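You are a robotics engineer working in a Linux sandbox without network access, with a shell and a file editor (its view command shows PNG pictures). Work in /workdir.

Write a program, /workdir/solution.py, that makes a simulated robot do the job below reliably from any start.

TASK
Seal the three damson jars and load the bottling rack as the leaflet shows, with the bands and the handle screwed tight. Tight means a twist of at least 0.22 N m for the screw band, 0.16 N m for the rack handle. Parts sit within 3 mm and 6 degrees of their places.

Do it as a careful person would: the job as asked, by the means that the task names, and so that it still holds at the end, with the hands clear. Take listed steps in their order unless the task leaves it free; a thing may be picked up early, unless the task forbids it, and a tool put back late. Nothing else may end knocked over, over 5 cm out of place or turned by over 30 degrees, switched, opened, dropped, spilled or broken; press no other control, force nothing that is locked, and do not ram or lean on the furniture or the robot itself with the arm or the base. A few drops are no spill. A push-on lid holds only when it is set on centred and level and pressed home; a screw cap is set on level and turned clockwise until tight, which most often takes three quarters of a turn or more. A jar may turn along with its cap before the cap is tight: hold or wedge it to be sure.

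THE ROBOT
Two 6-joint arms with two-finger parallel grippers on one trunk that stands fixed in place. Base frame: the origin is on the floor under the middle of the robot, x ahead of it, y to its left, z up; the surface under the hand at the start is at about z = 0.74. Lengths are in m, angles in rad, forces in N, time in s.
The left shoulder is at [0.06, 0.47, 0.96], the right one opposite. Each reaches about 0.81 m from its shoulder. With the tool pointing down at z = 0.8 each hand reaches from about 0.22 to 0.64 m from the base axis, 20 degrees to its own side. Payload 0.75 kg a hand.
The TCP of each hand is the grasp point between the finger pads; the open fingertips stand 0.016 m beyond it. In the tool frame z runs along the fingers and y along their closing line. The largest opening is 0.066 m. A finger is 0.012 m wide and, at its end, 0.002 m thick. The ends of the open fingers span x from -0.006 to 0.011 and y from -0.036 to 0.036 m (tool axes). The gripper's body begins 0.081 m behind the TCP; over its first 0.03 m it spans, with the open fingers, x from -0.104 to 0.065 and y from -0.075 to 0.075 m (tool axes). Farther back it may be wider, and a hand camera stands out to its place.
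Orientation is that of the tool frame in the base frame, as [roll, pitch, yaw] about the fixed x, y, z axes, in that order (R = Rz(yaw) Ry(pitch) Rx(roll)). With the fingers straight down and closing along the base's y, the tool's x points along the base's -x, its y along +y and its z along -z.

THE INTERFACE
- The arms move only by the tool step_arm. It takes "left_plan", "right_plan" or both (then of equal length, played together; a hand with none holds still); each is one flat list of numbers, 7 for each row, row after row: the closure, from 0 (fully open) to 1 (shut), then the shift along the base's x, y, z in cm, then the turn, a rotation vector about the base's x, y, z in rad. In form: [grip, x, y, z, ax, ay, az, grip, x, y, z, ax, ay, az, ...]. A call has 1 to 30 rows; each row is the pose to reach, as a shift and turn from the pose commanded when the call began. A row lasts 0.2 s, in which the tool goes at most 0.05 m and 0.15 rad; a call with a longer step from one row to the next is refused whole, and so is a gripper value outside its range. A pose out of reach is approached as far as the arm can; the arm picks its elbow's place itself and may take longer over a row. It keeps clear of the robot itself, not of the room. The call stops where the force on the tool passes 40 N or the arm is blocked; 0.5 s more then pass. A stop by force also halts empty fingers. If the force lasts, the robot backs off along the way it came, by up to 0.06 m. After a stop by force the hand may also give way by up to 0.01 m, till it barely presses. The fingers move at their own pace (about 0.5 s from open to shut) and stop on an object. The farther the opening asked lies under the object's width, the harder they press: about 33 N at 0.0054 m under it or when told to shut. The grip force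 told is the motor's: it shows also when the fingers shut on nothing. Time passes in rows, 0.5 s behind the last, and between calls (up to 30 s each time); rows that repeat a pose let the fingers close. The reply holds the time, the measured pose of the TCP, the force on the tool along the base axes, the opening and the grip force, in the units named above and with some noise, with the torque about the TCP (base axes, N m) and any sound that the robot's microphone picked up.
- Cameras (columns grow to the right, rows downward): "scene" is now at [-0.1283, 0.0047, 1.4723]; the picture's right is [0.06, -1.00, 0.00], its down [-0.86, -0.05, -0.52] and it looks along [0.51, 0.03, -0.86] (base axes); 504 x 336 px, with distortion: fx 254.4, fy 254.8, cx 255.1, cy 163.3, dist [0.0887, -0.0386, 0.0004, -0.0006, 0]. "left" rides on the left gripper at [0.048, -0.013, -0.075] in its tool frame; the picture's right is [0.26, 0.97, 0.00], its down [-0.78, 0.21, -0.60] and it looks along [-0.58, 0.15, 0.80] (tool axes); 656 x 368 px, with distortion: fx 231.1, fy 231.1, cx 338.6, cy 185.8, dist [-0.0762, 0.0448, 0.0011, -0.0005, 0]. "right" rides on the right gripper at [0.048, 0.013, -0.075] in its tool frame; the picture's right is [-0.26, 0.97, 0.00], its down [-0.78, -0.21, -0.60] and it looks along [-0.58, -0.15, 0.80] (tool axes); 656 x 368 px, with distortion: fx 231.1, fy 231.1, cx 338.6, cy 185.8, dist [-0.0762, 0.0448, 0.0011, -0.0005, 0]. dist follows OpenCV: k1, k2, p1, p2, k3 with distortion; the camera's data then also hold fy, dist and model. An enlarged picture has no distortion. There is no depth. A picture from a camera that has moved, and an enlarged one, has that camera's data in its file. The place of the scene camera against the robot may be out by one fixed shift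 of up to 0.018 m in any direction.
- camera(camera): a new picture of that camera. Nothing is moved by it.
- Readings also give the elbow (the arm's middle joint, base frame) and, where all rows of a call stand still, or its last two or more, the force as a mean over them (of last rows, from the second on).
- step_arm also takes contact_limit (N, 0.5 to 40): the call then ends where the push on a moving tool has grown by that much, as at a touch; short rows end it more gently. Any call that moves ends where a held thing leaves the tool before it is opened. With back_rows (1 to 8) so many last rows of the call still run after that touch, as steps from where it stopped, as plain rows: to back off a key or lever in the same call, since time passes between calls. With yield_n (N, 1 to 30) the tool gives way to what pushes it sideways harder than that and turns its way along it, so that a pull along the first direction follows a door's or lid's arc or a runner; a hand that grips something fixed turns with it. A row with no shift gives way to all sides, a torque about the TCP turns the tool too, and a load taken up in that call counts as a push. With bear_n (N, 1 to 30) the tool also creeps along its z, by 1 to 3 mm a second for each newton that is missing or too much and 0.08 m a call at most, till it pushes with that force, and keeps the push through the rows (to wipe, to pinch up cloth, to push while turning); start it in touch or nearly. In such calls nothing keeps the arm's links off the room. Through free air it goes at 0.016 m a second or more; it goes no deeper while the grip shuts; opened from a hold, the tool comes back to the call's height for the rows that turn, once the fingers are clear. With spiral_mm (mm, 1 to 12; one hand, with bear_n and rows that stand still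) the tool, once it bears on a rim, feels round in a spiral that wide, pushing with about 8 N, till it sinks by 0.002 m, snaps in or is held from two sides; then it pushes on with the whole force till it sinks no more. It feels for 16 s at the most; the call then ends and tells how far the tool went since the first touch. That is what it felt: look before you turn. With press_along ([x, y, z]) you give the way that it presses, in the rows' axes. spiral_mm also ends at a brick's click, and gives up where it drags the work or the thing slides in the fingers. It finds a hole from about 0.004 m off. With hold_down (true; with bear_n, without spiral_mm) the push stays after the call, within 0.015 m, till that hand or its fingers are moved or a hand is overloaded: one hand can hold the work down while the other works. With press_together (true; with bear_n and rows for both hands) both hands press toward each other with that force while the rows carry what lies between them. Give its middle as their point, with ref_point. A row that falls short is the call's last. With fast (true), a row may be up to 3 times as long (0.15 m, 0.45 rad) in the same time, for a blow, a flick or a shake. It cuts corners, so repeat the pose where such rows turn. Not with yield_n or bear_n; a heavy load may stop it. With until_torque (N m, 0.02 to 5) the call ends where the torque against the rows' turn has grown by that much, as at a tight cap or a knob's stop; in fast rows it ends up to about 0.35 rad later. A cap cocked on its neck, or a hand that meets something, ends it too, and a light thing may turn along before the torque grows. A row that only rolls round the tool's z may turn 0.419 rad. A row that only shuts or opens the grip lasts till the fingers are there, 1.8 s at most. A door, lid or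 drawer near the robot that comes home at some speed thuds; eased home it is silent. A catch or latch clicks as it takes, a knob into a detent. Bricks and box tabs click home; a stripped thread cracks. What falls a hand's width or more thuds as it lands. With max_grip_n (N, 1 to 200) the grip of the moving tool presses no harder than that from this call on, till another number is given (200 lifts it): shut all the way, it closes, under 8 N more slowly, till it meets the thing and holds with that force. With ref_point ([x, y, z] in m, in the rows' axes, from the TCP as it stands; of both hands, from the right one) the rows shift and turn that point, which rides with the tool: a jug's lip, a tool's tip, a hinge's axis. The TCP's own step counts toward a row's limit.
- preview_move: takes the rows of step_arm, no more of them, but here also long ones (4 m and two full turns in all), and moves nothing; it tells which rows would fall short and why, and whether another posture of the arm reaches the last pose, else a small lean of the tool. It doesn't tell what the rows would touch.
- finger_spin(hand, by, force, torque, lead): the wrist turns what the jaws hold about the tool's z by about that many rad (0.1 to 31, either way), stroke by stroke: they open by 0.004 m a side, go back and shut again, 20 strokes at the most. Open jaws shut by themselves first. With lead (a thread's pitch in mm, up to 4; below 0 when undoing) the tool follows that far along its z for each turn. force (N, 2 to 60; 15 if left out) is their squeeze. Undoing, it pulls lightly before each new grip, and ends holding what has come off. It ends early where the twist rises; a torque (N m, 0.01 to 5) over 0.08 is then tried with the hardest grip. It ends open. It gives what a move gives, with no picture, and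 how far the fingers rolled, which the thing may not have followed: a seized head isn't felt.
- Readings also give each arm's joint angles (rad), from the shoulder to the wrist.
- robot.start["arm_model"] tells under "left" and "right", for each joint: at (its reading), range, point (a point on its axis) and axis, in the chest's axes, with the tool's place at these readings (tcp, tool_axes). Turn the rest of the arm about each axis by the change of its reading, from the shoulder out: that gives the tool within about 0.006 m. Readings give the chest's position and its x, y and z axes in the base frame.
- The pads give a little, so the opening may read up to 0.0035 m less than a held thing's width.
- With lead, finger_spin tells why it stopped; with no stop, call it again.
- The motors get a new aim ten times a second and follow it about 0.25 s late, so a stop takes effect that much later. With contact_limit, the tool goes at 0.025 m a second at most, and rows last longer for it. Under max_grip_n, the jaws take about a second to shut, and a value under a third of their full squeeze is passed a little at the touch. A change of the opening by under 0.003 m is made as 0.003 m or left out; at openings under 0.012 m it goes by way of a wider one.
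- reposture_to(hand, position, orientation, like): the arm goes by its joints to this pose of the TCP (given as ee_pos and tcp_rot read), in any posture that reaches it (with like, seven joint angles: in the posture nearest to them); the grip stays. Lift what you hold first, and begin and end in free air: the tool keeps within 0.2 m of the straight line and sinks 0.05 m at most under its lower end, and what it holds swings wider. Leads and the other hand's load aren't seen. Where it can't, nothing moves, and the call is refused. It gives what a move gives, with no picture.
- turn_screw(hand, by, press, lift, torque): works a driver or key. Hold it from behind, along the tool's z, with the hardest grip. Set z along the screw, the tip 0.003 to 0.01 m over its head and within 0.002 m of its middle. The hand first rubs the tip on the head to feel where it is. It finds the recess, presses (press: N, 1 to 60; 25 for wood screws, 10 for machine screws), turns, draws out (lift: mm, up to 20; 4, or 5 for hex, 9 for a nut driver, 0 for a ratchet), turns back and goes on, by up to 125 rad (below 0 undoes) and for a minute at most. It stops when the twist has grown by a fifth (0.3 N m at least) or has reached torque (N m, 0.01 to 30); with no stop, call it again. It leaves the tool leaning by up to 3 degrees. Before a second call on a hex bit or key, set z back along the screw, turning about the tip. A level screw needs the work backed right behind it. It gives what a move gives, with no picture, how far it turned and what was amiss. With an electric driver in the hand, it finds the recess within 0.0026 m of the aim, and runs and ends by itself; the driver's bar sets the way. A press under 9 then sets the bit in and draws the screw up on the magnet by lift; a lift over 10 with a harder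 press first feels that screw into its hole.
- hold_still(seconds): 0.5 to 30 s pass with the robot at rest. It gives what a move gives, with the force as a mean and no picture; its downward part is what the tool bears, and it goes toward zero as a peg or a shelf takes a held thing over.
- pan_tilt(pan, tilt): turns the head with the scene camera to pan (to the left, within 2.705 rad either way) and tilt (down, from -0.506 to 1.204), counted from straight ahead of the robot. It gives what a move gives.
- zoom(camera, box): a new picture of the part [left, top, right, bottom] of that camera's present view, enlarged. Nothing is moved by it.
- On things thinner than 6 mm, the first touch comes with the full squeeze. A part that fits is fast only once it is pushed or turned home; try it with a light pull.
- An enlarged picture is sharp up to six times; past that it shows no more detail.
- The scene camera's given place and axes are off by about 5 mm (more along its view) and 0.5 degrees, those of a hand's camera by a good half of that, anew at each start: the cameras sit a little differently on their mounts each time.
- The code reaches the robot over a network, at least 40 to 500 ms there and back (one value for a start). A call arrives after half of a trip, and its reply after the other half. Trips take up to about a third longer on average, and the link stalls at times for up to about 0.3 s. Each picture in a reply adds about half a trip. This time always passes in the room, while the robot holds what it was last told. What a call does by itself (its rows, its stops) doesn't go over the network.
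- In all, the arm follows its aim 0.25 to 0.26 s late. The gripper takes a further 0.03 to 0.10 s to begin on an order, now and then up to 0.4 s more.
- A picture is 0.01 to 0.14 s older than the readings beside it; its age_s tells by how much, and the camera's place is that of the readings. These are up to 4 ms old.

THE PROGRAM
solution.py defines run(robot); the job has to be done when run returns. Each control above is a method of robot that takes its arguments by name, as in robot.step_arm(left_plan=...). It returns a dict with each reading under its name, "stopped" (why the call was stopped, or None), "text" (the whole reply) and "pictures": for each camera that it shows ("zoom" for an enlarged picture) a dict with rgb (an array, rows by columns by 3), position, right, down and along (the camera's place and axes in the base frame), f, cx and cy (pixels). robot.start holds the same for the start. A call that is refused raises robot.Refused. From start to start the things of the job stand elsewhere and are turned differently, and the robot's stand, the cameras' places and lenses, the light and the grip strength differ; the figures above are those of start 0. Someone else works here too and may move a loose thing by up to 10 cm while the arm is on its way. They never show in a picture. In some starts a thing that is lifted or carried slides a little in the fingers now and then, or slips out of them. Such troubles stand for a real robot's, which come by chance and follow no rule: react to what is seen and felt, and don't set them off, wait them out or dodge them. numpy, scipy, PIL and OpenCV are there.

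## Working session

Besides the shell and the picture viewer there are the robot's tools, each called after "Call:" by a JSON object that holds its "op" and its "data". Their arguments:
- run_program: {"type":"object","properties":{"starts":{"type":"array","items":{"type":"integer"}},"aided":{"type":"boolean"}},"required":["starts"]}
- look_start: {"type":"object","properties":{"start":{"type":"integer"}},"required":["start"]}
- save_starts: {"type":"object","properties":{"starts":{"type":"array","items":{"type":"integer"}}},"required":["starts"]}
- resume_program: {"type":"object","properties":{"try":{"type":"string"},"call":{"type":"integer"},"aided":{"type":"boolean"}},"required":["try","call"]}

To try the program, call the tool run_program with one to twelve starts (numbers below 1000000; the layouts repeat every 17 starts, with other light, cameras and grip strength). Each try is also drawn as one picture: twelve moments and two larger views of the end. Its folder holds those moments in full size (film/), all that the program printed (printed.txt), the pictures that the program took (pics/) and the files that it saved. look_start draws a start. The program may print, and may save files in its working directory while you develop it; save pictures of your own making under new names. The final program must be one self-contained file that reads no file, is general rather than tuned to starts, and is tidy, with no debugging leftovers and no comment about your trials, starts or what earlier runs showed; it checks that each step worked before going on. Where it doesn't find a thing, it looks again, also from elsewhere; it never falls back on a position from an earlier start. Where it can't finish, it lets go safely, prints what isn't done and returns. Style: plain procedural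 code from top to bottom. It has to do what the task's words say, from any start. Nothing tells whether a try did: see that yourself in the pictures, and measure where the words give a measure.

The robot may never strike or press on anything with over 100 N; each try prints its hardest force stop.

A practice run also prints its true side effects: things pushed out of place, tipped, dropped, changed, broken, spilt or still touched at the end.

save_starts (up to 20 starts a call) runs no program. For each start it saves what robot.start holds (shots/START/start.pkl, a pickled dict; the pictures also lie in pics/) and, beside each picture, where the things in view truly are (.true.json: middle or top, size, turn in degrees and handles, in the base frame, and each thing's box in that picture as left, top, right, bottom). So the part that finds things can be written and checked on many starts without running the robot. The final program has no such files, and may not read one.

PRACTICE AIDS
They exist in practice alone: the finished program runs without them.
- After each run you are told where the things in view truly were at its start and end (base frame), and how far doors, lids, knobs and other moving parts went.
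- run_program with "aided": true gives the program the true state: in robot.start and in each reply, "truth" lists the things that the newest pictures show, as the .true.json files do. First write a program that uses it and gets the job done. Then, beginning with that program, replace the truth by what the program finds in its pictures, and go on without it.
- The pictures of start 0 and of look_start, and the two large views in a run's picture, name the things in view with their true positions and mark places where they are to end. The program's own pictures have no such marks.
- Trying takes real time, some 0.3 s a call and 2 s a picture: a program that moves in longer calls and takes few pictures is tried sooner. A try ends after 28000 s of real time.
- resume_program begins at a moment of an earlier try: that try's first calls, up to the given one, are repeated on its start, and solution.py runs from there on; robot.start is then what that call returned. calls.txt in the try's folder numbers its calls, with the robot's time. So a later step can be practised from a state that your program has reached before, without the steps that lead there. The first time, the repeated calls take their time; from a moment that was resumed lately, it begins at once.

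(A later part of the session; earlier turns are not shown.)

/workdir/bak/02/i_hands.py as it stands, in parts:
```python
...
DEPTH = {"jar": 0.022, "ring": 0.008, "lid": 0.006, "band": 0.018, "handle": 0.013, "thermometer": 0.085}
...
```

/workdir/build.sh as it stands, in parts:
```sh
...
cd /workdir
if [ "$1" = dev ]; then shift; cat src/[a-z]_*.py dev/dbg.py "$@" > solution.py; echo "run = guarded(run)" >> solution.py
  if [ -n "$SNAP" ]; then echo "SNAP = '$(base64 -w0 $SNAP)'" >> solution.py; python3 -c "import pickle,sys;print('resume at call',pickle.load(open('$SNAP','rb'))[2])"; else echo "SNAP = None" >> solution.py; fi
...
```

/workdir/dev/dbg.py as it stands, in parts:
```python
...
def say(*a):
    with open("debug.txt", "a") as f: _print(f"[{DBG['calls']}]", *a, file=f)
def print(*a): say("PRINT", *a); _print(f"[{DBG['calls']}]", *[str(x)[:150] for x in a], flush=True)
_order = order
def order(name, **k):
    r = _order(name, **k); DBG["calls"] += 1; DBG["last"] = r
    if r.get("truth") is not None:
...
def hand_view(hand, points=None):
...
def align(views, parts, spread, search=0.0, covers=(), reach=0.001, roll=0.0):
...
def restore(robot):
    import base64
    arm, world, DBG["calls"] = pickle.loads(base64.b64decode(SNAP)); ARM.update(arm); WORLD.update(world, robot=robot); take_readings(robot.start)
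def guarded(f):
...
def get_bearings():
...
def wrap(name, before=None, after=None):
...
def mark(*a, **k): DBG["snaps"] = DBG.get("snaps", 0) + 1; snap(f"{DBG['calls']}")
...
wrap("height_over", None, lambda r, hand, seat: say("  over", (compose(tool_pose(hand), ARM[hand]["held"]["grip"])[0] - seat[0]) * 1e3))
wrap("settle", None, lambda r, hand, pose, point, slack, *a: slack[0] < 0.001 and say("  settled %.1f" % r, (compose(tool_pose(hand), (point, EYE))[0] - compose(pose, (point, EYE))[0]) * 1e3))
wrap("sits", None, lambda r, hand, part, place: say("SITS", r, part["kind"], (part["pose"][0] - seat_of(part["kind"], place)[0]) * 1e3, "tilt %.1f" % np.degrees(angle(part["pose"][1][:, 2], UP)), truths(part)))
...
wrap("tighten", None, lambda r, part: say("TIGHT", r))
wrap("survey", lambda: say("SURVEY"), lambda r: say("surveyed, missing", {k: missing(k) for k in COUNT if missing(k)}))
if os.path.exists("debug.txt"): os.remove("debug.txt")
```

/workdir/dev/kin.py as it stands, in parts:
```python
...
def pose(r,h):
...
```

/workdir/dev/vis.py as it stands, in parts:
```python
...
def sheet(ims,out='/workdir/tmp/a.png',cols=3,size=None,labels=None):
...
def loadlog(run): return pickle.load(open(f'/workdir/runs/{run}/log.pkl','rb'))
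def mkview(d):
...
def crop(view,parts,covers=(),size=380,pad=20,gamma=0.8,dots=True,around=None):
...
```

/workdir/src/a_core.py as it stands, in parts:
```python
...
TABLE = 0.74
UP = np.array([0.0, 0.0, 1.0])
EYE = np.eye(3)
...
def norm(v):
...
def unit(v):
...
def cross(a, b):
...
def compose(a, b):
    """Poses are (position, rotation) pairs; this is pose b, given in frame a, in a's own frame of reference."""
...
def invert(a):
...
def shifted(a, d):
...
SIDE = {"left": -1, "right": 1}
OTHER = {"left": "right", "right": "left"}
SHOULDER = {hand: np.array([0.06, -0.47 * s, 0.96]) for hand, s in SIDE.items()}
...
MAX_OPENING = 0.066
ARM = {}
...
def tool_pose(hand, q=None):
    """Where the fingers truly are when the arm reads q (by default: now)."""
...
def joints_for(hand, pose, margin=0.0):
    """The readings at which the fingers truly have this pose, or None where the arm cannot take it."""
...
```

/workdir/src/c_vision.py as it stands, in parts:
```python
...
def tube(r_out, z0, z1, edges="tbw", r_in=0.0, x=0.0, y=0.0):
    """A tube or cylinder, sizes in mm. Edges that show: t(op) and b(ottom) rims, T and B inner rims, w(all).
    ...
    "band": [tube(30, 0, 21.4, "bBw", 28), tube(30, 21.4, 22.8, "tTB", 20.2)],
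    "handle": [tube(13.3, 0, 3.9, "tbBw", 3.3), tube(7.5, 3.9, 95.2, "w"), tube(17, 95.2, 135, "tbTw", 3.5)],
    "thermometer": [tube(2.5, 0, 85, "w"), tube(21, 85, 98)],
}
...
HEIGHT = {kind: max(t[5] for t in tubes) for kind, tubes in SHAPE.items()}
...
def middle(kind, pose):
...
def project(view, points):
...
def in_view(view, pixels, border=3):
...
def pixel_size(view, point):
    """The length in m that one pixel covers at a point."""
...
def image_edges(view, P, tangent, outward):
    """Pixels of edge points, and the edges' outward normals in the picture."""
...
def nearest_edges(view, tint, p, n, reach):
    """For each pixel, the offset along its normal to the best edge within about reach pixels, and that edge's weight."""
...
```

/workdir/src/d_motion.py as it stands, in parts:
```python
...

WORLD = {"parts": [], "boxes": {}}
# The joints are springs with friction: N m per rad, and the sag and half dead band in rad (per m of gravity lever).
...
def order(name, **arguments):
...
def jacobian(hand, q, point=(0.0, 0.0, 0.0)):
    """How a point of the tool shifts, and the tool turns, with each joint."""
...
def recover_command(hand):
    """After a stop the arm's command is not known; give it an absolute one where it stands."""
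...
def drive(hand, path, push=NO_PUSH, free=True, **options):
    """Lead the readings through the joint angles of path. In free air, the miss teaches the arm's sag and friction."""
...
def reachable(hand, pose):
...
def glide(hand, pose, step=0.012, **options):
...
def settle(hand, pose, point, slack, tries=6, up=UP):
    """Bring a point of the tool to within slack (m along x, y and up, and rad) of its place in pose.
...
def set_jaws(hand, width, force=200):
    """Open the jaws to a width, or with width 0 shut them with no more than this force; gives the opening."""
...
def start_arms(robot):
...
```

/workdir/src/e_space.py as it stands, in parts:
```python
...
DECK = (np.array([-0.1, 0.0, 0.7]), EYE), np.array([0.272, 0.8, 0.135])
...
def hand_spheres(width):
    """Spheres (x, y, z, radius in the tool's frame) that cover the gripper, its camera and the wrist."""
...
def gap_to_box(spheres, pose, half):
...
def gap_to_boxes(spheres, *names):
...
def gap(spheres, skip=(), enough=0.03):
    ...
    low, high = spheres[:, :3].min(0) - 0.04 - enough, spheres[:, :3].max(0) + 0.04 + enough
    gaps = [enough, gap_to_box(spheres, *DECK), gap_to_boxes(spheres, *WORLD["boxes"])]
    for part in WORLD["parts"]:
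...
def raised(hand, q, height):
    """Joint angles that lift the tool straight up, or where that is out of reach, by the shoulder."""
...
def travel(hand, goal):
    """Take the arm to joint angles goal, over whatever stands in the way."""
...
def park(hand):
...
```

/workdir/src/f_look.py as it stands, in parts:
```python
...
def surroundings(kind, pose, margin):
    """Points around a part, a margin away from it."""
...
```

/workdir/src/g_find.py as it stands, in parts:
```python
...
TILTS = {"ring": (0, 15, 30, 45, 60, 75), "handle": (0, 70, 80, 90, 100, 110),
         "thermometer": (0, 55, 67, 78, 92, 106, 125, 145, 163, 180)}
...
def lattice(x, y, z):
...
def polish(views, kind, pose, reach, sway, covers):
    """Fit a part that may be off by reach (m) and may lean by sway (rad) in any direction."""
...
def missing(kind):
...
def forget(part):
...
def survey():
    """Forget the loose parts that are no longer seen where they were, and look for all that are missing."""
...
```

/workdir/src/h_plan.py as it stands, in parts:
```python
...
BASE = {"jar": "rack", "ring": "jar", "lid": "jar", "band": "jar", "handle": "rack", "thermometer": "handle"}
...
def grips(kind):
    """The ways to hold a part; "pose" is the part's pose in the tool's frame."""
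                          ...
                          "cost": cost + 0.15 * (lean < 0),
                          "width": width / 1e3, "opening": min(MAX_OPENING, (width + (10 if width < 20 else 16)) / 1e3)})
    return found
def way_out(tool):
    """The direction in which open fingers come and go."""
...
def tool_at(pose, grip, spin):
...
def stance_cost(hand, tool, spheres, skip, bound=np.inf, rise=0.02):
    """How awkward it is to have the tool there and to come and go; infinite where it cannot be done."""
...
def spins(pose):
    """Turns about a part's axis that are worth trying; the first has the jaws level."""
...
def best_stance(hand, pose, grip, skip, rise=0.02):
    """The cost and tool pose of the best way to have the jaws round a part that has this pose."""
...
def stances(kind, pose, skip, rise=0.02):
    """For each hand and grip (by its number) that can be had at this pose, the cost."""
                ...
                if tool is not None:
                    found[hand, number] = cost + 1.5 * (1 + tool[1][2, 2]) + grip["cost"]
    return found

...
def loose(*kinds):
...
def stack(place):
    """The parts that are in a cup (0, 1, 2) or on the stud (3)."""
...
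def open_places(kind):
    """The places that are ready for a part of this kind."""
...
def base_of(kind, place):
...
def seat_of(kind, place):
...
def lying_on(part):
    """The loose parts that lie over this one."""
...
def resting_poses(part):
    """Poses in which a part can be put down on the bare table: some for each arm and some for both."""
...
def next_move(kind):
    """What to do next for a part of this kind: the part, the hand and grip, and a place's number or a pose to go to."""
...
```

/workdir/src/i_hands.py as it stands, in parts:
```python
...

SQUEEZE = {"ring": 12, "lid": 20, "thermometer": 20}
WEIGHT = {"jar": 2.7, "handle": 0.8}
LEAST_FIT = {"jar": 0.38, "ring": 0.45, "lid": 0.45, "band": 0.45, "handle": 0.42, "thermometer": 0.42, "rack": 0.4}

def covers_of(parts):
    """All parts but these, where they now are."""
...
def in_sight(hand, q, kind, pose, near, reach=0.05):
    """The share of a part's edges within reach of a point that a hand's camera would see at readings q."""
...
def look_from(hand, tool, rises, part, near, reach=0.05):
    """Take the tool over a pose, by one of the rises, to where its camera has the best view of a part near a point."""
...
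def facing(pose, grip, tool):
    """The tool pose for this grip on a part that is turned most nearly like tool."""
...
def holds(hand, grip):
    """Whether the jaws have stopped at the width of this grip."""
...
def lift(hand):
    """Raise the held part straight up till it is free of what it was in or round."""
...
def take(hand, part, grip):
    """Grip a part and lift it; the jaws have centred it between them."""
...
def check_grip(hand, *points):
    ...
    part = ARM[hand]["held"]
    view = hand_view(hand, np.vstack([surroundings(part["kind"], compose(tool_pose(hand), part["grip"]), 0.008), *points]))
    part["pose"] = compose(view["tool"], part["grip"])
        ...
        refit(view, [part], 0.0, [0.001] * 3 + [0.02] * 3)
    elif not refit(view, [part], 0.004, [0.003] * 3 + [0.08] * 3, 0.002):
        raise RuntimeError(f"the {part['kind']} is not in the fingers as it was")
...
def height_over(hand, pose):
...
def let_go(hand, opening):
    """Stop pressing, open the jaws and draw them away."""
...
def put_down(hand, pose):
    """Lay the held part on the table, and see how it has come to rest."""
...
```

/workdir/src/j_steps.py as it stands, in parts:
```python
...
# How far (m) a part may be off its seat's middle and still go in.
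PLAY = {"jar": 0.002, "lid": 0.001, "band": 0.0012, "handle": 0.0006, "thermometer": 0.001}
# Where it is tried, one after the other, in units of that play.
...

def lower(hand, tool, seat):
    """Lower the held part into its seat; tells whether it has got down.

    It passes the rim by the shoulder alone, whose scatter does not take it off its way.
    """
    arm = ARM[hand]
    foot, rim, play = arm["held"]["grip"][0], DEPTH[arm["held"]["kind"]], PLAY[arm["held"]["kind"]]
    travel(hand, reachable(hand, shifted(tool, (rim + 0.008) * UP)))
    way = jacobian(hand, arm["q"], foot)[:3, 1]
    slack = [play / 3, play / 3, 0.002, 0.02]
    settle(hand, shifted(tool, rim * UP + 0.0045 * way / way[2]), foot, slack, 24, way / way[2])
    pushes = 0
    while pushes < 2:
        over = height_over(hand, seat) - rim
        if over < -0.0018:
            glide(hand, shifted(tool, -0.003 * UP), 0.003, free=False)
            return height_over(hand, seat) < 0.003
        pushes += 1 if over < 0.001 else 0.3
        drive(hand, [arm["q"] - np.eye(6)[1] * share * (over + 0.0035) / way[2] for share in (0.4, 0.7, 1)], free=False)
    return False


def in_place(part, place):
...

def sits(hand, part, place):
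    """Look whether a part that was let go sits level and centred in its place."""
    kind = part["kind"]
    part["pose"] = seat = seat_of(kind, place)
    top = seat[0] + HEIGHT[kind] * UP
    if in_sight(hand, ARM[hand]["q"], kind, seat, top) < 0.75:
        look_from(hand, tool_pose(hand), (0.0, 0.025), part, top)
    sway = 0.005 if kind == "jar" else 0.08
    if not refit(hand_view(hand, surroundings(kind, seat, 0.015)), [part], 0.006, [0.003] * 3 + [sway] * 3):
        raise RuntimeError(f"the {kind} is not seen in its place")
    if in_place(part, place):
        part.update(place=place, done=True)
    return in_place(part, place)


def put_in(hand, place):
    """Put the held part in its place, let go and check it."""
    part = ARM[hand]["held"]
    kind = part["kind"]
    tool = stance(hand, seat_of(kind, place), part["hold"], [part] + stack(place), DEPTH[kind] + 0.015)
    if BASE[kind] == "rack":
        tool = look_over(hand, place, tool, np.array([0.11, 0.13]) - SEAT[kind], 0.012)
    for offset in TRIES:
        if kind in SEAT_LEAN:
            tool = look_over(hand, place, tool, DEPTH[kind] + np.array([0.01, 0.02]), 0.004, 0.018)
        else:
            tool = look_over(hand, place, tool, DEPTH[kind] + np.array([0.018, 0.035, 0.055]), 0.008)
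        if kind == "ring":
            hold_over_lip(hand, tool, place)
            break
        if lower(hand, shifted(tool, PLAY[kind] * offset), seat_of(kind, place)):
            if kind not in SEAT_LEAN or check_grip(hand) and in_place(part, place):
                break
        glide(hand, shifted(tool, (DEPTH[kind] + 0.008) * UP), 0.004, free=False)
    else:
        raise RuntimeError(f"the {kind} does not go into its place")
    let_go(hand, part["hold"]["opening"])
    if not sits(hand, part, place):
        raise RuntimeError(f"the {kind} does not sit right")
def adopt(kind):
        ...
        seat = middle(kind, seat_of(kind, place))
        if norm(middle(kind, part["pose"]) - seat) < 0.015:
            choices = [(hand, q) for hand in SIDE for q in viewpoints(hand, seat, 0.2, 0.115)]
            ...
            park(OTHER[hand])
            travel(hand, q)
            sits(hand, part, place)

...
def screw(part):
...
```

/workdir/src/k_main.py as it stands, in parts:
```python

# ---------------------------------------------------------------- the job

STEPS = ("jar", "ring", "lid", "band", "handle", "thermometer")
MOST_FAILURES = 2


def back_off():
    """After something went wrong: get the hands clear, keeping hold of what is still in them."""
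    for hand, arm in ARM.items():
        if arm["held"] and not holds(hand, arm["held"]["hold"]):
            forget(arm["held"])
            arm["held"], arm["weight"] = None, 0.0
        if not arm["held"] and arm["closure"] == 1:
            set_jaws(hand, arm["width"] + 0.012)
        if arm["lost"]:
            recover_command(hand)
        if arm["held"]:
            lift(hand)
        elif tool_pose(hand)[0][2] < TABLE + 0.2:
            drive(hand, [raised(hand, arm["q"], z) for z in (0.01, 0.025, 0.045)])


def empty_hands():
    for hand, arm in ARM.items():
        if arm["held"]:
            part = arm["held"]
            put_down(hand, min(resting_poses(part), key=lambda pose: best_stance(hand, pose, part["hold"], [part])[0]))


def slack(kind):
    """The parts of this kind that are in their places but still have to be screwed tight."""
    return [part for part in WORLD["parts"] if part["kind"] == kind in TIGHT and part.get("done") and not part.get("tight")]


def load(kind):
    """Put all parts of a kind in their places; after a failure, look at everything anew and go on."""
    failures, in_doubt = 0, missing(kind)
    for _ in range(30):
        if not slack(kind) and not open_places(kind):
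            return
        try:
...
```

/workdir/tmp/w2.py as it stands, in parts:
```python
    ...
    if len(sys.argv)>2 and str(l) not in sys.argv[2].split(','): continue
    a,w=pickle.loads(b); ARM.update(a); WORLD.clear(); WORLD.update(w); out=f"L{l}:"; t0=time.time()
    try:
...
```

View /workdir/tmp/a.png

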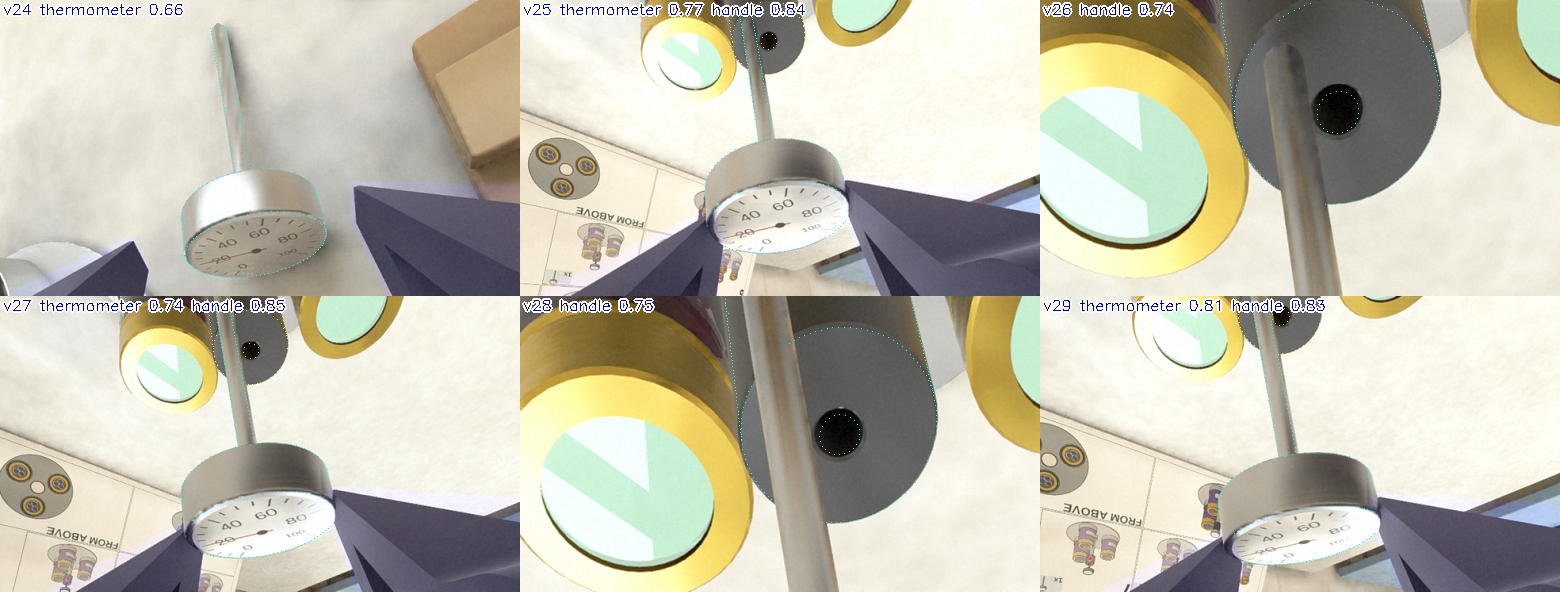

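```bash
cd /workdir && python3 - <<'E'
exec(open('/workdir/dev/vis.py').read())
L=loadlog('034_start85'); seen=set()
for v in L['views']:
    for t in v['truth'] or []:
        if t['name'] in('rack handle','bottling thermometer') and (t['name'],t['tilt']) not in seen: seen.add((t['name'],t['tilt'])); print(v['id'],{k:t[k] for k in t if k!='box'})
E
cat tmp/dims.py | head -50
```

```text
0 {'name': 'bottling thermometer', 'centre': [0.473, -0.122, 0.753], 'size': [0.042, 0.042, 0.098], 'yaw': -93.0, 'tilt': 78, 'foot_top_z': [0.719, 0.787]}
0 {'name': 'rack handle', 'centre': [0.362, -0.271, 0.756], 'size': [0.034, 0.034, 0.135], 'yaw': 177.0, 'tilt': 88, 'foot_top_z': [0.729, 0.782]}
2 {'name': 'rack handle', 'centre': [0.328, -0.239, 0.857], 'size': [0.034, 0.034, 0.135], 'yaw': 105.0, 'tilt': 1, 'foot_top_z': [0.789, 0.925]}
3 {'name': 'rack handle', 'centre': [0.322, -0.236, 0.808], 'size': [0.034, 0.034, 0.135], 'yaw': 105.0, 'tilt': 0, 'foot_top_z': [0.74, 0.875]}
25 {'name': 'bottling thermometer', 'centre': [0.377, 0.017, 0.946], 'size': [0.042, 0.042, 0.098], 'yaw': 158.0, 'tilt': 3, 'foot_top_z': [0.895, 0.996]}
26 {'name': 'bottling thermometer', 'centre': [0.377, 0.017, 0.946], 'size': [0.042, 0.042, 0.098], 'yaw': 158.0, 'tilt': 4, 'foot_top_z': [0.895, 0.996]}
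27 {'name': 'bottling thermometer', 'centre': [0.372, 0.01, 0.947], 'size': [0.042, 0.042, 0.098], 'yaw': 159.0, 'tilt': 5, 'foot_top_z': [0.897, 0.998]}
31 {'name': 'bottling thermometer', 'centre': [0.381, 0.033, 0.961], 'size': [0.042, 0.042, 0.098], 'yaw': 159.0, 'tilt': 1, 'foot_top_z': [0.911, 1.01]}
exec(open('/workdir/dev/vis.py').read())
from scipy.spatial import cKDTree
def fitdims(kind,make,x0,VP,reach=(0.001,0.0007,0.0005,0.0004),prior=0.3):
    x=np.array(x0,float); VP=[list(a) for a in VP]
    for r in reach:
        SHAPE[kind]=make(*x); E=[]
        for v,pose in VP:
            P,p,n=seen_edges(v,kind,pose); ok=in_view(v,p); p,n=p[ok],n[ok]
            off,w=nearest_edges(v,TINT.get(kind),p,n,max(1.5,r/pixel_size(v,pose[0]))); E.append((p+n*off[:,None],n,w))
        def res(y):
            SHAPE[kind]=make(*y[:len(x)]); out=[]
            for i,((v,pose),(q,n0,w)) in enumerate(zip(VP,E)):
                m=y[len(x)+6*i:][:6]/1e3; P,p,n=seen_edges(v,kind,moved(pose,pose[0],m),spacing=2.0)
                j=cKDTree(np.c_[p,20*n]).query(np.c_[q,20*n0])[1]
                out.append(((q-p[j])*n[j]).sum(1)*w*pixel_size(v,pose[0])*1e3)
            return np.r_[np.concatenate(out),(y[:len(x)]-x0)*prior,y[len(x):]*0.01]
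        s=least_squares(res,np.r_[x,np.zeros(6*len(VP))]+1e-9,loss='cauchy',f_scale=r*400,diff_step=None,max_nfev=12)
        x=s.x[:len(x)]
        for i,a in enumerate(VP): a[1]=moved(a[1],a[1][0],s.x[len(x)+6*i:][:6]/1e3)
        print(kind,x,np.median(np.abs(s.fun)))
    SHAPE[kind]=make(*x); return VP
if __name__=='__main__':
    L=loadlog('007_start20'); S=pickle.load(open('tmp/g1.pkl','rb'))
    print([(i,e['tag']) for i,e in enumerate(L) if e['name']=='zoom'])
    G=lambda k:[(read_view(L[i]['r']['pictures']['zoom']),p) for i,kk,p in S if kk==k]
    ims=[]
    for k,make,x0 in [('ring',lambda a,b:[tube(26,0,a,'tbTBw',b)],[3,21.3]),
        ('handle',lambda a,b,c,d,e:[tube(a,0,b,'tbw'),tube(c,b,d,'w'),tube(17,d,135,'tbw')],[13,4,7.6,97,0]),
        ('band',lambda a,b,c,d:[tube(30,0,a,'bwB',b),tube(30,a,c,'tTB',d)],[21,27.5,23,20]),
        ('lid',lambda a:[tube(26,0,a)],[10])]:
        VP=fitdims(k,make,x0,G(k)); ims+=[overlay(v,[(k,p)],gamma=.7) for v,p in VP]
    sheet(ims,cols=3,size=(650,560))
    import json
    print({t['name']:t['size'] for c in('scene','left','right') for t in json.load(open(f'shots/0/pics/000_{c}.true.json'))['things']})
```

```bash
cd /workdir && cat > tmp/z4.py <<'E'
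exec(open('/workdir/dev/vis.py').read())
L=loadlog('034_start85')
def circle(v,c,r,R=EYE,reach=0.0007,fix=False):
    a=np.linspace(0,2*np.pi,90,endpoint=False); rad=np.stack([np.cos(a),np.sin(a),0*a],1)@R.T; tan=np.cross(R[:,2],rad)
    for it in range(4):
        p,n=image_edges(v,c+r*rad,tan,rad); ok=in_view(v,p); off,w=nearest_edges(v,None,p,n,max(1.5,reach/pixel_size(v,c)))
        P=c+r*rad; J=np.stack([((project(v,P+1e-4*d)-p)*n).sum(1) for d in (R[:,0],R[:,1],rad)],1)/1e-4
        s=least_squares(lambda x:(w*ok)*(J@x/1e3-off),np.zeros(3),loss='cauchy',f_scale=0.3).x/1e3; c=c+R[:,:2]@s[:2]; r+=s[2]; reach*=0.7
    return c,r
for i in (14,16,18,20,22,26,28,30):
    d=L['views'][i]; v=mkview(d); k,pose=[f for f in d['fits'] if f['parts'][0][0]=='handle'][0]['now'][0]
    z=[t for t in d['truth'] if t['name']=='rack handle'][0]['foot_top_z'][1]; z=0.8951 if i>=22 else z
    top=pose[0]+0.135*pose[1][:,2]; ray=top-v['pose'][0]; top=top+ray*(z-top[2])/ray[2]
    print(i,'z',z,'range %.0f'%(norm(ray)*1e3),[(np.round(c*1e3,1).tolist()[:2],round(r*1e3,2)) for c,r in (circle(v,top,0.017),circle(v,top,0.0038))])
ims=[]
for i in (22,23,24,26):
    d=L['views'][i]; v=mkview(d); f=d['fits'][0]; ims.append(crop(v,f['now'][:1],size=520,pad=10))
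v=mkview(L['views'][24]); k,pose=L['views'][24]['fits'][0]['now'][0]; ims.append(crop(v,[(k,pose)],size=520,around=pose[0]+lattice([-8,8],[-8,8],0),pad=3,dots=False))
ims.append(crop(v,[(k,pose)],size=520,around=pose[0]+0.092*pose[1][:,2]+lattice([-24,24],[-14,14],[-15,15]),pad=3))
sheet(ims,cols=3)
E
python3 tmp/z4.py
```

```text
14 z 0.899 range 98 [([379.3, 31.8], np.float64(17.0)), ([379.3, 31.9], np.float64(4.13))]
16 z 0.898 range 101 [([379.4, 31.9], np.float64(16.98)), ([379.4, 31.9], np.float64(4.12))]
18 z 0.897 range 99 [([379.5, 31.5], np.float64(16.89)), ([379.5, 31.6], np.float64(4.1))]
20 z 0.895 range 100 [([379.4, 32.0], np.float64(17.11)), ([379.4, 32.0], np.float64(4.16))]
22 z 0.8951 range 101 [([379.2, 32.2], np.float64(16.99)), ([379.3, 32.2], np.float64(4.13))]
26 z 0.8951 range 176 [([377.7, 30.7], np.float64(16.95)), ([377.7, 30.7], np.float64(4.12))]
28 z 0.8951 range 182 [([378.0, 31.0], np.float64(16.93)), ([378.1, 31.1], np.float64(4.11))]
30 z 0.8951 range 180 [([377.5, 30.4], np.float64(16.87)), ([377.6, 30.5], np.float64(4.1))]
```

View /workdir/tmp/a.png

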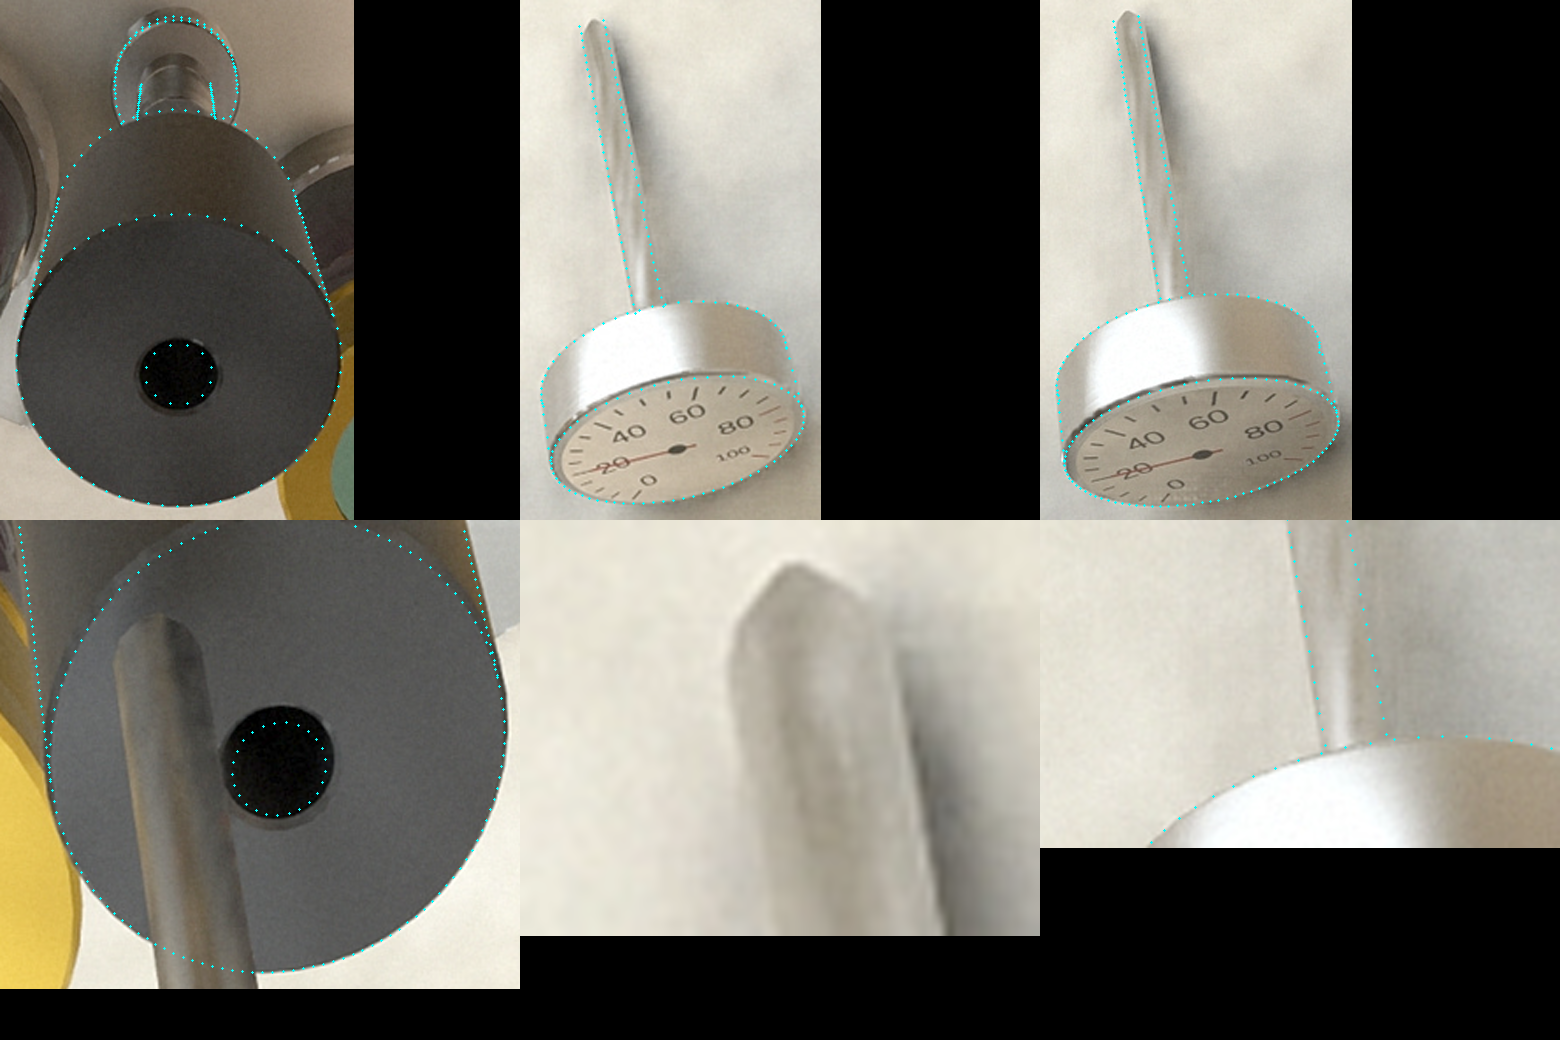

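```bash
cd /workdir && python3 - <<'E'
exec(open('/workdir/tmp/ed.py').read())
sub('c_vision.py' if False else 'a_core.py' if 'tube(17, 95.2' in open('src/a_core.py').read() else 'c_vision.py','tube(17, 95.2, 135, "tbTw", 3.5)','tube(16.95, 95.2, 135, "tbTw", 4.1)')
f='a_core.py' if 'tube(21, 85, 98)' in open('src/a_core.py').read() else 'c_vision.py'
sub(f,'[tube(2.5, 0, 85, "w"), tube(21, 85, 98)]','[tube(0.3, 0, 2, "b"), tube(1.3, 2, 4, ""), tube(2.5, 4, 85, "w"), tube(21, 85, 98)]')
sub('i_hands.py','SQUEEZE = {"ring": 12, "lid": 20, "thermometer": 20}','SQUEEZE = {"ring": 12, "lid": 25}')
fun('j_steps.py','lower','''
def lower(hand, tool, seat):
    """Lower the held part into its seat; tells whether it has got down.

    It passes the rim by the shoulder alone, whose scatter does not take it off its way.
    """
    arm, kind = ARM[hand], ARM[hand]["held"]["kind"]
    foot, rim, slack = arm["held"]["grip"][0], DEPTH[kind], [PLAY[kind] / 3, PLAY[kind] / 3, 0.002, 0.02]
    travel(hand, reachable(hand, shifted(tool, (rim + 0.009) * UP)))
    way = jacobian(hand, arm["q"], foot)[:3, 1]
    settle(hand, shifted(tool, rim * UP + 0.005 * way / way[2]), foot, slack, 24, way / way[2])
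    over, stalls = height_over(hand, seat) - rim, 0
    while over > -0.002 and stalls < 2:
        depth = min(over + 0.004, 0.0045 if stalls else 0.009)
        drive(hand, [arm["q"] - np.eye(6)[1] * share * depth / way[2] for share in (0.4, 0.7, 1)], free=False)
        before, over = over, height_over(hand, seat) - rim
        stalls += before - over < 0.7 * depth
    if over > -0.002:
        return False
    glide(hand, shifted(tool, -0.003 * UP), 0.004, free=False)
    return height_over(hand, seat) < (0.012 if kind == "jar" else 0.003)
''')
sub('j_steps.py','"thermometer": 0.001}','"thermometer": 0.0015}')
E
cat > tmp/z5.py <<'E'
exec(open('/workdir/dev/data.py').read())
for f,l in ((0,0),(1,12)):
    W=pickle.load(open(f'tmp/worlds{f}.pkl','rb')); a,w=pickle.loads(W[l]); ARM.update(a); WORLD.clear(); WORLD.update(w)
    print('L',l)
    for p in loose('ring','thermometer','handle'):
        s=stances(p['kind'],p['pose'],[p]) if p['kind']=='ring' else {}
        print(p['kind'],p['pose'][0]*1e3,p['pose'][1][:,2],[round(norm((p['pose'][0]-SHOULDER[h])[:2]),3) for h in SIDE],{k:round(v,1) for k,v in s.items()}, 'alone', len(stances(p['kind'],p['pose'],WORLD['parts'])),[o['kind'] for o in lying_on(p)])
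    print({k:[(b[0][0]*1e3,b[1]*1e3) for b in v] for k,v in WORLD['boxes'].items() if k!='leaflet'})
E
python3 tmp/z5.py; python3 tmp/tr.py 0 12 | cut -c1-700
```

```text
L 0
handle [ 368.88 -203.58  751.98] [-0.07 -1.    0.03] [0.741, 0.408] {} alone 19 []
ring [ 446.02 -304.79  758.  ] [0. 0. 1.] [0.866, 0.42] {} alone 0 []
ring [ 447.49 -390.01  758.  ] [0. 0. 1.] [0.943, 0.396] {('right', 0): np.float64(1.7), ('right', 1): np.float64(1.7), ('right', 2): np.float64(1.8), ('right', 3): np.float64(1.9), ('right', 4): np.float64(1.9), ('right', 5): np.float64(2.2), ('right', 6): np.float64(2.0), ('right', 7): np.float64(2.5), ('right', 10): np.float64(1.7), ('right', 11): np.float64(1.6), ('right', 12): np.float64(1.8), ('right', 13): np.float64(1.8), ('right', 14): np.float64(2.0), ('right', 15): np.float64(2.0), ('right', 16): np.float64(2.2), ('right', 17): np.float64(2.4)} alone 16 []
ring [ 441.28 -219.61  758.  ] [0. 0. 1.] [0.788, 0.456] {('right', 0): np.float64(1.6), ('right', 1): np.float64(1.6), ('right', 2): np.float64(1.7), ('right', 3): np.float64(1.8), ('right', 4): np.float64(1.8), ('right', 5): np.float64(2.2), ('right', 6): np.float64(2.0), ('right', 7): np.float64(2.7), ('right', 10): np.float64(1.7), ('right', 11): np.float64(1.6), ('right', 12): np.float64(1.8), ('right', 13): np.float64(1.7), ('right', 14): np.float64(2.0), ('right', 15): np.float64(1.9), ('right', 16): np.float64(2.3), ('right', 17): np.float64(2.4)} alone 17 []
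thermometer [ 236.15 -172.12  732.3 ] [ 0.92 -0.21  0.33] [0.666, 0.346] {} alone 23 []
{'ring rest': [(array([ 446., -306.,  745.]), array([125.,  30.,   5.])), (array([ 446., -306.,  749.]), array([125.,  12.,   9.]))], 'peg block': [(array([ 536., -250.,  750.]), array([80., 30., 10.])), (array([ 536., -300.,  775.]), array([11., 11., 35.])), (array([ 536., -205.,  756.]), array([ 5.,  5., 16.]))]}
L 12
handle [ 411.76 -390.61  770.01] [-0.95  0.31 -0.02] [0.93, 0.361] {} alone 15 []
ring [ 395.3  -437.21  758.  ] [0. 0. 1.] [0.967, 0.337] {('right', 0): np.float64(2.0), ('right', 1): np.float64(2.1), ('right', 2): np.float64(2.2), ('right', 3): np.float64(2.3), ('right', 4): np.float64(2.3), ('right', 5): np.float64(2.4), ('right', 6): np.float64(2.4), ('right', 7): np.float64(2.8), ('right', 10): np.float64(2.0), ('right', 11): np.float64(2.1), ('right', 12): np.float64(2.2), ('right', 13): np.float64(2.3), ('right', 14): np.float64(2.4), ('right', 15): np.float64(2.3), ('right', 16): np.float64(2.5)} alone 16 []
ring [ 396.08 -267.15  758.  ] [0. 0. 1.] [0.81, 0.393] {} alone 0 []
ring [ 394.38 -352.04  758.  ] [0. 0. 1.] [0.887, 0.355] {('right', 0): np.float64(1.6), ('right', 1): np.float64(1.8), ('right', 2): np.float64(1.8), ('right', 3): np.float64(2.2), ('right', 4): np.float64(1.9), ('right', 6): np.float64(2.1), ('right', 10): np.float64(1.8), ('right', 11): np.float64(1.7), ('right', 12): np.float64(2.1), ('right', 13): np.float64(1.9), ('right', 14): np.float64(2.3), ('right', 15): np.float64(2.1), ('right', 17): np.float64(2.5)} alone 16 ['handle', 'thermometer']
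thermometer [ 492.18 -360.23  732.91] [-0.9   0.07  0.42] [0.936, 0.446] {} alone 14 []
{'ring rest': [(array([ 396., -352.,  745.]), array([125.,  30.,   5.])), (array([ 396., -352.,  749.]), array([125.,  12.,   9.]))], 'peg block': [(array([ 522., -324.,  750.]), array([80., 30., 10.])), (array([ 520.26, -373.97,  775.  ]), array([11., 11., 35.])), (array([ 523.57, -279.03,  756.  ]), array([ 5.,  5., 16.]))]}
start 0
    bottling rack 0.381,0.033,0.757 y-87
    bottling thermometer 0.285,-0.191,0.757 y74 T71
    damson jar 0.300,0.225,0.786 | 0.463,0.206,0.786 | 0.549,-0.091,0.786
    glass lid 0.308,-0.326,0.745 | 0.327,-0.197,0.745 | 0.637,-0.360,0.745
    rack handle 0.362,-0.271,0.756 y177 T88
    ring rest 0.443,-0.304,0.749 y-88
    rubber ring 0.440,-0.219,0.759 | 0.444,-0.304,0.759 | 0.446,-0.389,0.759
    screw band 0.449,0.353,0.751 | 0.578,0.089,0.751 | 0.578,0.275,0.751
start 12
    bottling rack 0.341,-0.078,0.757 y-91
    bottling thermometer 0.444,-0.354,0.762 y-98 T65
    damson jar 0.230,0.104,0.786 | 0.240,0.254,0.786 | 0.425,0.352,0.786
    glass lid 0.233,-0.515,0.745 | 0.284,-0.242,0.745 | 0.286,-0.340,0.745
    rack handle 0.347,-0.365,0.768 y-108 T91
    ring rest 0.394,-0.352,0.749 y-90
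    rubber ring 0.393,-0.352,0.760 | 0.394,-0.437,0.759 | 0.395,-0.267,0.759
    screw band 0.327,0.397,0.751 | 0.514,-0.049,0.751 | 0.527,0.115,0.751
```

```bash
cd /workdir && python3 - <<'E'
exec(open('/workdir/tmp/ed.py').read())
sub('h_plan.py','(width + (10 if width < 20 else 16))','(width + (8 if width < 20 else 16))')
sub('h_plan.py','''                    found[hand, number] = cost + 1.5 * (1 + tool[1][2, 2]) + grip["cost"]
''','''                    cost += grip["cost"] + WORLD["mishaps"].count((kind, hand, number))
                    found[hand, number] = cost + 1.5 * (1 + tool[1][2, 2])
''')
sub('d_motion.py','WORLD = {"parts": [], "boxes": {}}','WORLD = {"parts": [], "boxes": {}, "mishaps": []}')
sub('e_space.py','''gaps = [enough, gap_to_box(spheres, *DECK), gap_to_boxes(spheres, *WORLD["boxes"])]''','''gaps = [enough, gap_to_box(spheres, *DECK), gap_to_box(spheres, *WALL), gap_to_boxes(spheres, *WORLD["boxes"])]''')
sub('e_space.py','''PARK =''','''WALL = (np.array([0.4, -0.82, 1.0]), EYE), np.array([1.0, 0.2, 1.0])
PARK =''')
sub('i_hands.py','"handle": 0.42,','"handle": 0.55,')
fun('i_hands.py','refit','''
def refit(view, parts, search, spread, reach=0.001, sway=0.0):
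    """Find parts, which move as one, again near where they are thought to be; tells whether they are there.

    With sway (rad), a single part is also tried leaning by that much.
    """
    kind, pose, covers = parts[0]["kind"], parts[0]["pose"], covers_of(parts)
    fit = align([view], [(part["kind"], part["pose"]) for part in parts], spread, search, covers, reach)
    if sway and fit["good"] < 0.8:
        leaning = polish([view], kind, pose, search, sway, covers)
        fit = leaning if leaning["good"] > fit["good"] + 0.1 else fit
    if fit["good"] < LEAST_FIT[kind] or fit["count"] < 40:
        return False
    change = compose(fit["pose"], invert(pose))
    for part in [part for part in WORLD["parts"] if part.get("done")] if kind == "rack" else parts:
        part["pose"] = compose(change, part["pose"])
    return True
''')
fun('i_hands.py','grasp','''
def reach_round(hand, part, grip, tool):
    """Look at a part from close by and bring the open jaws round it, the tool being turned about like tool."""
    kind = part["kind"]
    sway = 0.06 if kind in TILTS else 0.01
    park(OTHER[hand])
    set_jaws(hand, grip["opening"])
    for distance, search in ((0.06, 0.02), (0.022, 0.004)):
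        q = joints_for(hand, shifted(tool, distance * way_out(tool)))
        travel(hand, reachable(hand, shifted(tool, 0.035 * way_out(tool))) if q is None else q)
        view = hand_view(hand, surroundings(kind, part["pose"], search + 0.003))
        if not refit(view, [part], search, [0.01, 0.01, 0.004, sway, sway, sway]):
            raise RuntimeError(f"the {kind} is not where it was")
        tool = facing(part["pose"], grip, tool)
    settle(hand, shifted(tool, 0.02 * way_out(tool)), grip["pad"], [0.0015, 0.0015, 0.003, 0.03], 3)
    glide(hand, shifted(tool, 0.002 * UP), 0.005, free=False)
    if settle(hand, tool, grip["pad"], [0.0015, 0.0015, 0.001, 0.03], 5) > 5:
        raise RuntimeError(f"the fingers do not get round the {kind}")


def grasp(hand, part, grip, tool, force):
    """Shut the jaws on a part; gives the tool's pose just before they shut."""
    reach_round(hand, part, grip, tool)
    tool = tool_pose(hand)
    set_jaws(hand, 0, force)
    if not holds(hand, grip):
        raise RuntimeError(f"the jaws have missed the {part['kind']}")
    return tool
''')
sub('i_hands.py','elif not refit(view, [part], 0.004, [0.003] * 3 + [0.08] * 3, 0.002):','elif not refit(view, [part], 0.007, [0.003] * 3 + [0.08] * 3, 0.002, 0.25):')
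sub('i_hands.py','compose(tool_pose(hand), part["grip"]), 0.008), *points]','compose(tool_pose(hand), part["grip"]), 0.01), *points]')
fun('j_steps.py','sits','''
def sits(hand, part, place):
    """Look whether a part that was let go sits level and centred in its place."""
    kind = part["kind"]
    part["pose"] = seat = seat_of(kind, place)
    top = seat[0] + HEIGHT[kind] * UP
    if in_sight(hand, ARM[hand]["q"], kind, seat, top) < 0.75:
        look_from(hand, tool_pose(hand), (0.0, 0.025), part, top)
    view, sway = hand_view(hand, surroundings(kind, seat, 0.015)), 0.005 if kind == "jar" else 0.08
    if not refit(view, [part], 0.007, [0.003] * 3 + [sway] * 3, 0.001, 0.3 * (BASE[kind] == "jar")):
        raise RuntimeError(f"the {kind} is not seen in its place")
    return in_place(part, place)


def centre_ring(ring, place):
    """Push a ring that hangs on its jar's lip to the middle, between the jaws, so that it drops; gives the hand."""
    jar, off = base_of("ring", place), unit((ring["pose"][0] - seat_of("ring", place)[0]) * [1, 1, 0])
    choices, spheres = [], hand_spheres(MAX_OPENING)
    for hand, grip, spin in itertools.product(SIDE, grips("jar"), spins(jar["pose"])):
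        grip = dict(grip, pose=shifted(grip["pose"], -0.009 * grip["pose"][1][:, 2]))
        tool = tool_at(jar["pose"], grip, spin)
        cost = stance_cost(hand, tool, spheres, [ring] + stack(place)) + abs(grip["lean"]) - 8 * abs(tool[1][:, 1] @ off)
        choices.append((cost, hand, grip, tool))
    _, hand, grip, tool = min(choices, key=lambda choice: choice[0])
    reach_round(hand, jar, grip, tool)
    set_jaws(hand, 0.05, 10)
    let_go(hand, MAX_OPENING)
    return hand


def accept(hand, part, place):
    """Note a part as done if it sits in its place, or can be made to."""
    for attempt in range(5 if part["kind"] == "ring" else 1):
        if sits(centre_ring(part, place) if attempt else hand, part, place):
            part.update(place=place, done=True)
            return True
    return False
''')
sub('j_steps.py','    if not sits(hand, part, place):','    if not accept(hand, part, place):')
sub('j_steps.py','''            travel(hand, q)
            sits(hand, part, place)''','''            travel(hand, q)
            accept(hand, part, place)''')
sub('j_steps.py','''        if norm(middle(kind, part["pose"]) - seat) < 0.015:''','''        if not part.get("done") and norm(middle(kind, part["pose"]) - seat) < 0.015:''')
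open('src/k_main.py','w').write('''

# ---------------------------------------------------------------- the job

STEPS = ("jar", "ring", "lid", "band", "handle", "thermometer")
MOST_FAILURES = 8
TROUBLE = (RuntimeError, ValueError)


def back_off():
    """After something went wrong: get the hands clear, keeping hold of what is still in them."""
    for hand, arm in ARM.items():
        if arm["held"] and not holds(hand, arm["held"]["hold"]):
            forget(arm["held"])
            arm["held"], arm["weight"] = None, 0.0
        if not arm["held"] and arm["closure"] == 1:
            set_jaws(hand, arm["width"] + 0.012)
        if arm["lost"]:
            recover_command(hand)
        if arm["held"]:
            lift(hand)
        elif tool_pose(hand)[0][2] < TABLE + 0.2:
            drive(hand, [raised(hand, arm["q"], z) for z in (0.01, 0.025, 0.045)])


def empty_hands():
    for hand, arm in ARM.items():
        if arm["held"]:
            part = arm["held"]
            put_down(hand, min(resting_poses(part), key=lambda pose: best_stance(hand, pose, part["hold"], [part])[0]))


def slack(kind):
    """The parts of this kind that are in their places but still have to be screwed tight."""
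    return [part for part in WORLD["parts"] if part["kind"] == kind in TIGHT and part.get("done") and not part.get("tight")]


def make_move(kind):
    """Bring a part of this kind, or one that is in its way, one move further."""
    part, (hand, number), goal = next_move(kind)
    WORLD["mishaps"].append((part["kind"], hand, number))
    take(hand, part, grips(part["kind"])[number])
    (put_in if isinstance(goal, int) else put_down)(hand, goal)
    WORLD["mishaps"].pop()


def load(kind):
    """Put all parts of a kind in their places; after a failure, look at everything anew and go on."""
    failures, in_doubt = 0, missing(kind)
    for _ in range(40):
        if not slack(kind) and not open_places(kind):
            return
        try:
            if in_doubt:
                for part in slack(kind):
                    part.update(place=None, done=False)
                back_off()
                survey()
                empty_hands()
                adopt(kind)
                in_doubt = False
            elif slack(kind):
                screw(slack(kind)[0])
            else:
                make_move(kind)
        except TROUBLE as trouble:
            failures, in_doubt = failures + 1, True
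            if failures > MOST_FAILURES:
                raise
            print(f"Trying again: {trouble}.")
    raise RuntimeError(f"the {kind} does not get to its place")


def finish_safely():
    """Put down what is still held and take the hands out of the way."""
    for _ in range(4):
        try:
            back_off()
            empty_hands()
            for hand in SIDE:
                park(hand)
            return
        except TROUBLE as trouble:
            print(f"While clearing up: {trouble}.")


def run(robot):
    to_do = list(STEPS)
    try:
        start_arms(robot)
        order("pan_tilt", pan=0.08, tilt=0.9)
        get_bearings()
        survey()
        while to_do:
            load(to_do[0])
            to_do.pop(0)
    except TROUBLE as trouble:
        print(f"Giving up: {trouble}. Not done: {', '.join(to_do)}.")
    finish_safely()
''')
sub('dev/dbg.py','WORLD.update(world, robot=robot)','WORLD.update(world, robot=robot); WORLD.setdefault("mishaps", [])')
sub('dev/dbg.py','''def print(*a): say("PRINT", *a);''','''def print(*a):
    import sys
    if sys.exc_info()[0]: say("TRACE", sys.exc_info()[0].__name__, [f"{t.name}:{t.lineno}" for t in traceback.extract_tb(sys.exc_info()[2]) if t.name != "g"])
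    say("PRINT", *a);''')
sub('dev/dbg.py','wrap("survey",','wrap("centre_ring", lambda *a: (mark(), say("CENTRE RING")))\nwrap("survey",')
sub('dev/dbg.py','''say("  settled %.1f" % r,''','''say("  settled %.1f" % r,''')
E
sed -i 's/WORLD.clear(); WORLD.update(w);/WORLD.clear(); WORLD.update(w,mishaps=[]);/' tmp/w2.py; ./build.sh dev && sh tmp/par.sh tmp/w2.py 0,12 2>&1 | cut -c1-330
```

```text
2318 solution.py
L0: jaL12>0 jaR24>2 jaL0>1 riR24>0 riR12>2 riR24>1 liR12>2 liR24>1 thR78>(0.32,-0.12,t78) liR24>0 baL24>0 baL12>2 baL0>1 haR45>(0.31,-0.22,t0) haR20>3 thR78>(0.33,-0.17,t78) thR35>3 70s
L12: jaL24>0 jaL12>1 jaR12>2 riR0>1 riR0>2 haR90>(0.60,-0.16,t88) thR-55>(0.34,0.17,t78) riR0>0 liR12>0 liR12>1 liR0>2 baL24>0 baL12>1 baR12>2 haR-65>(0.27,-0.28,t0) haR0>3 thL78>(0.36,0.17,t78) thL35>3 89s
```

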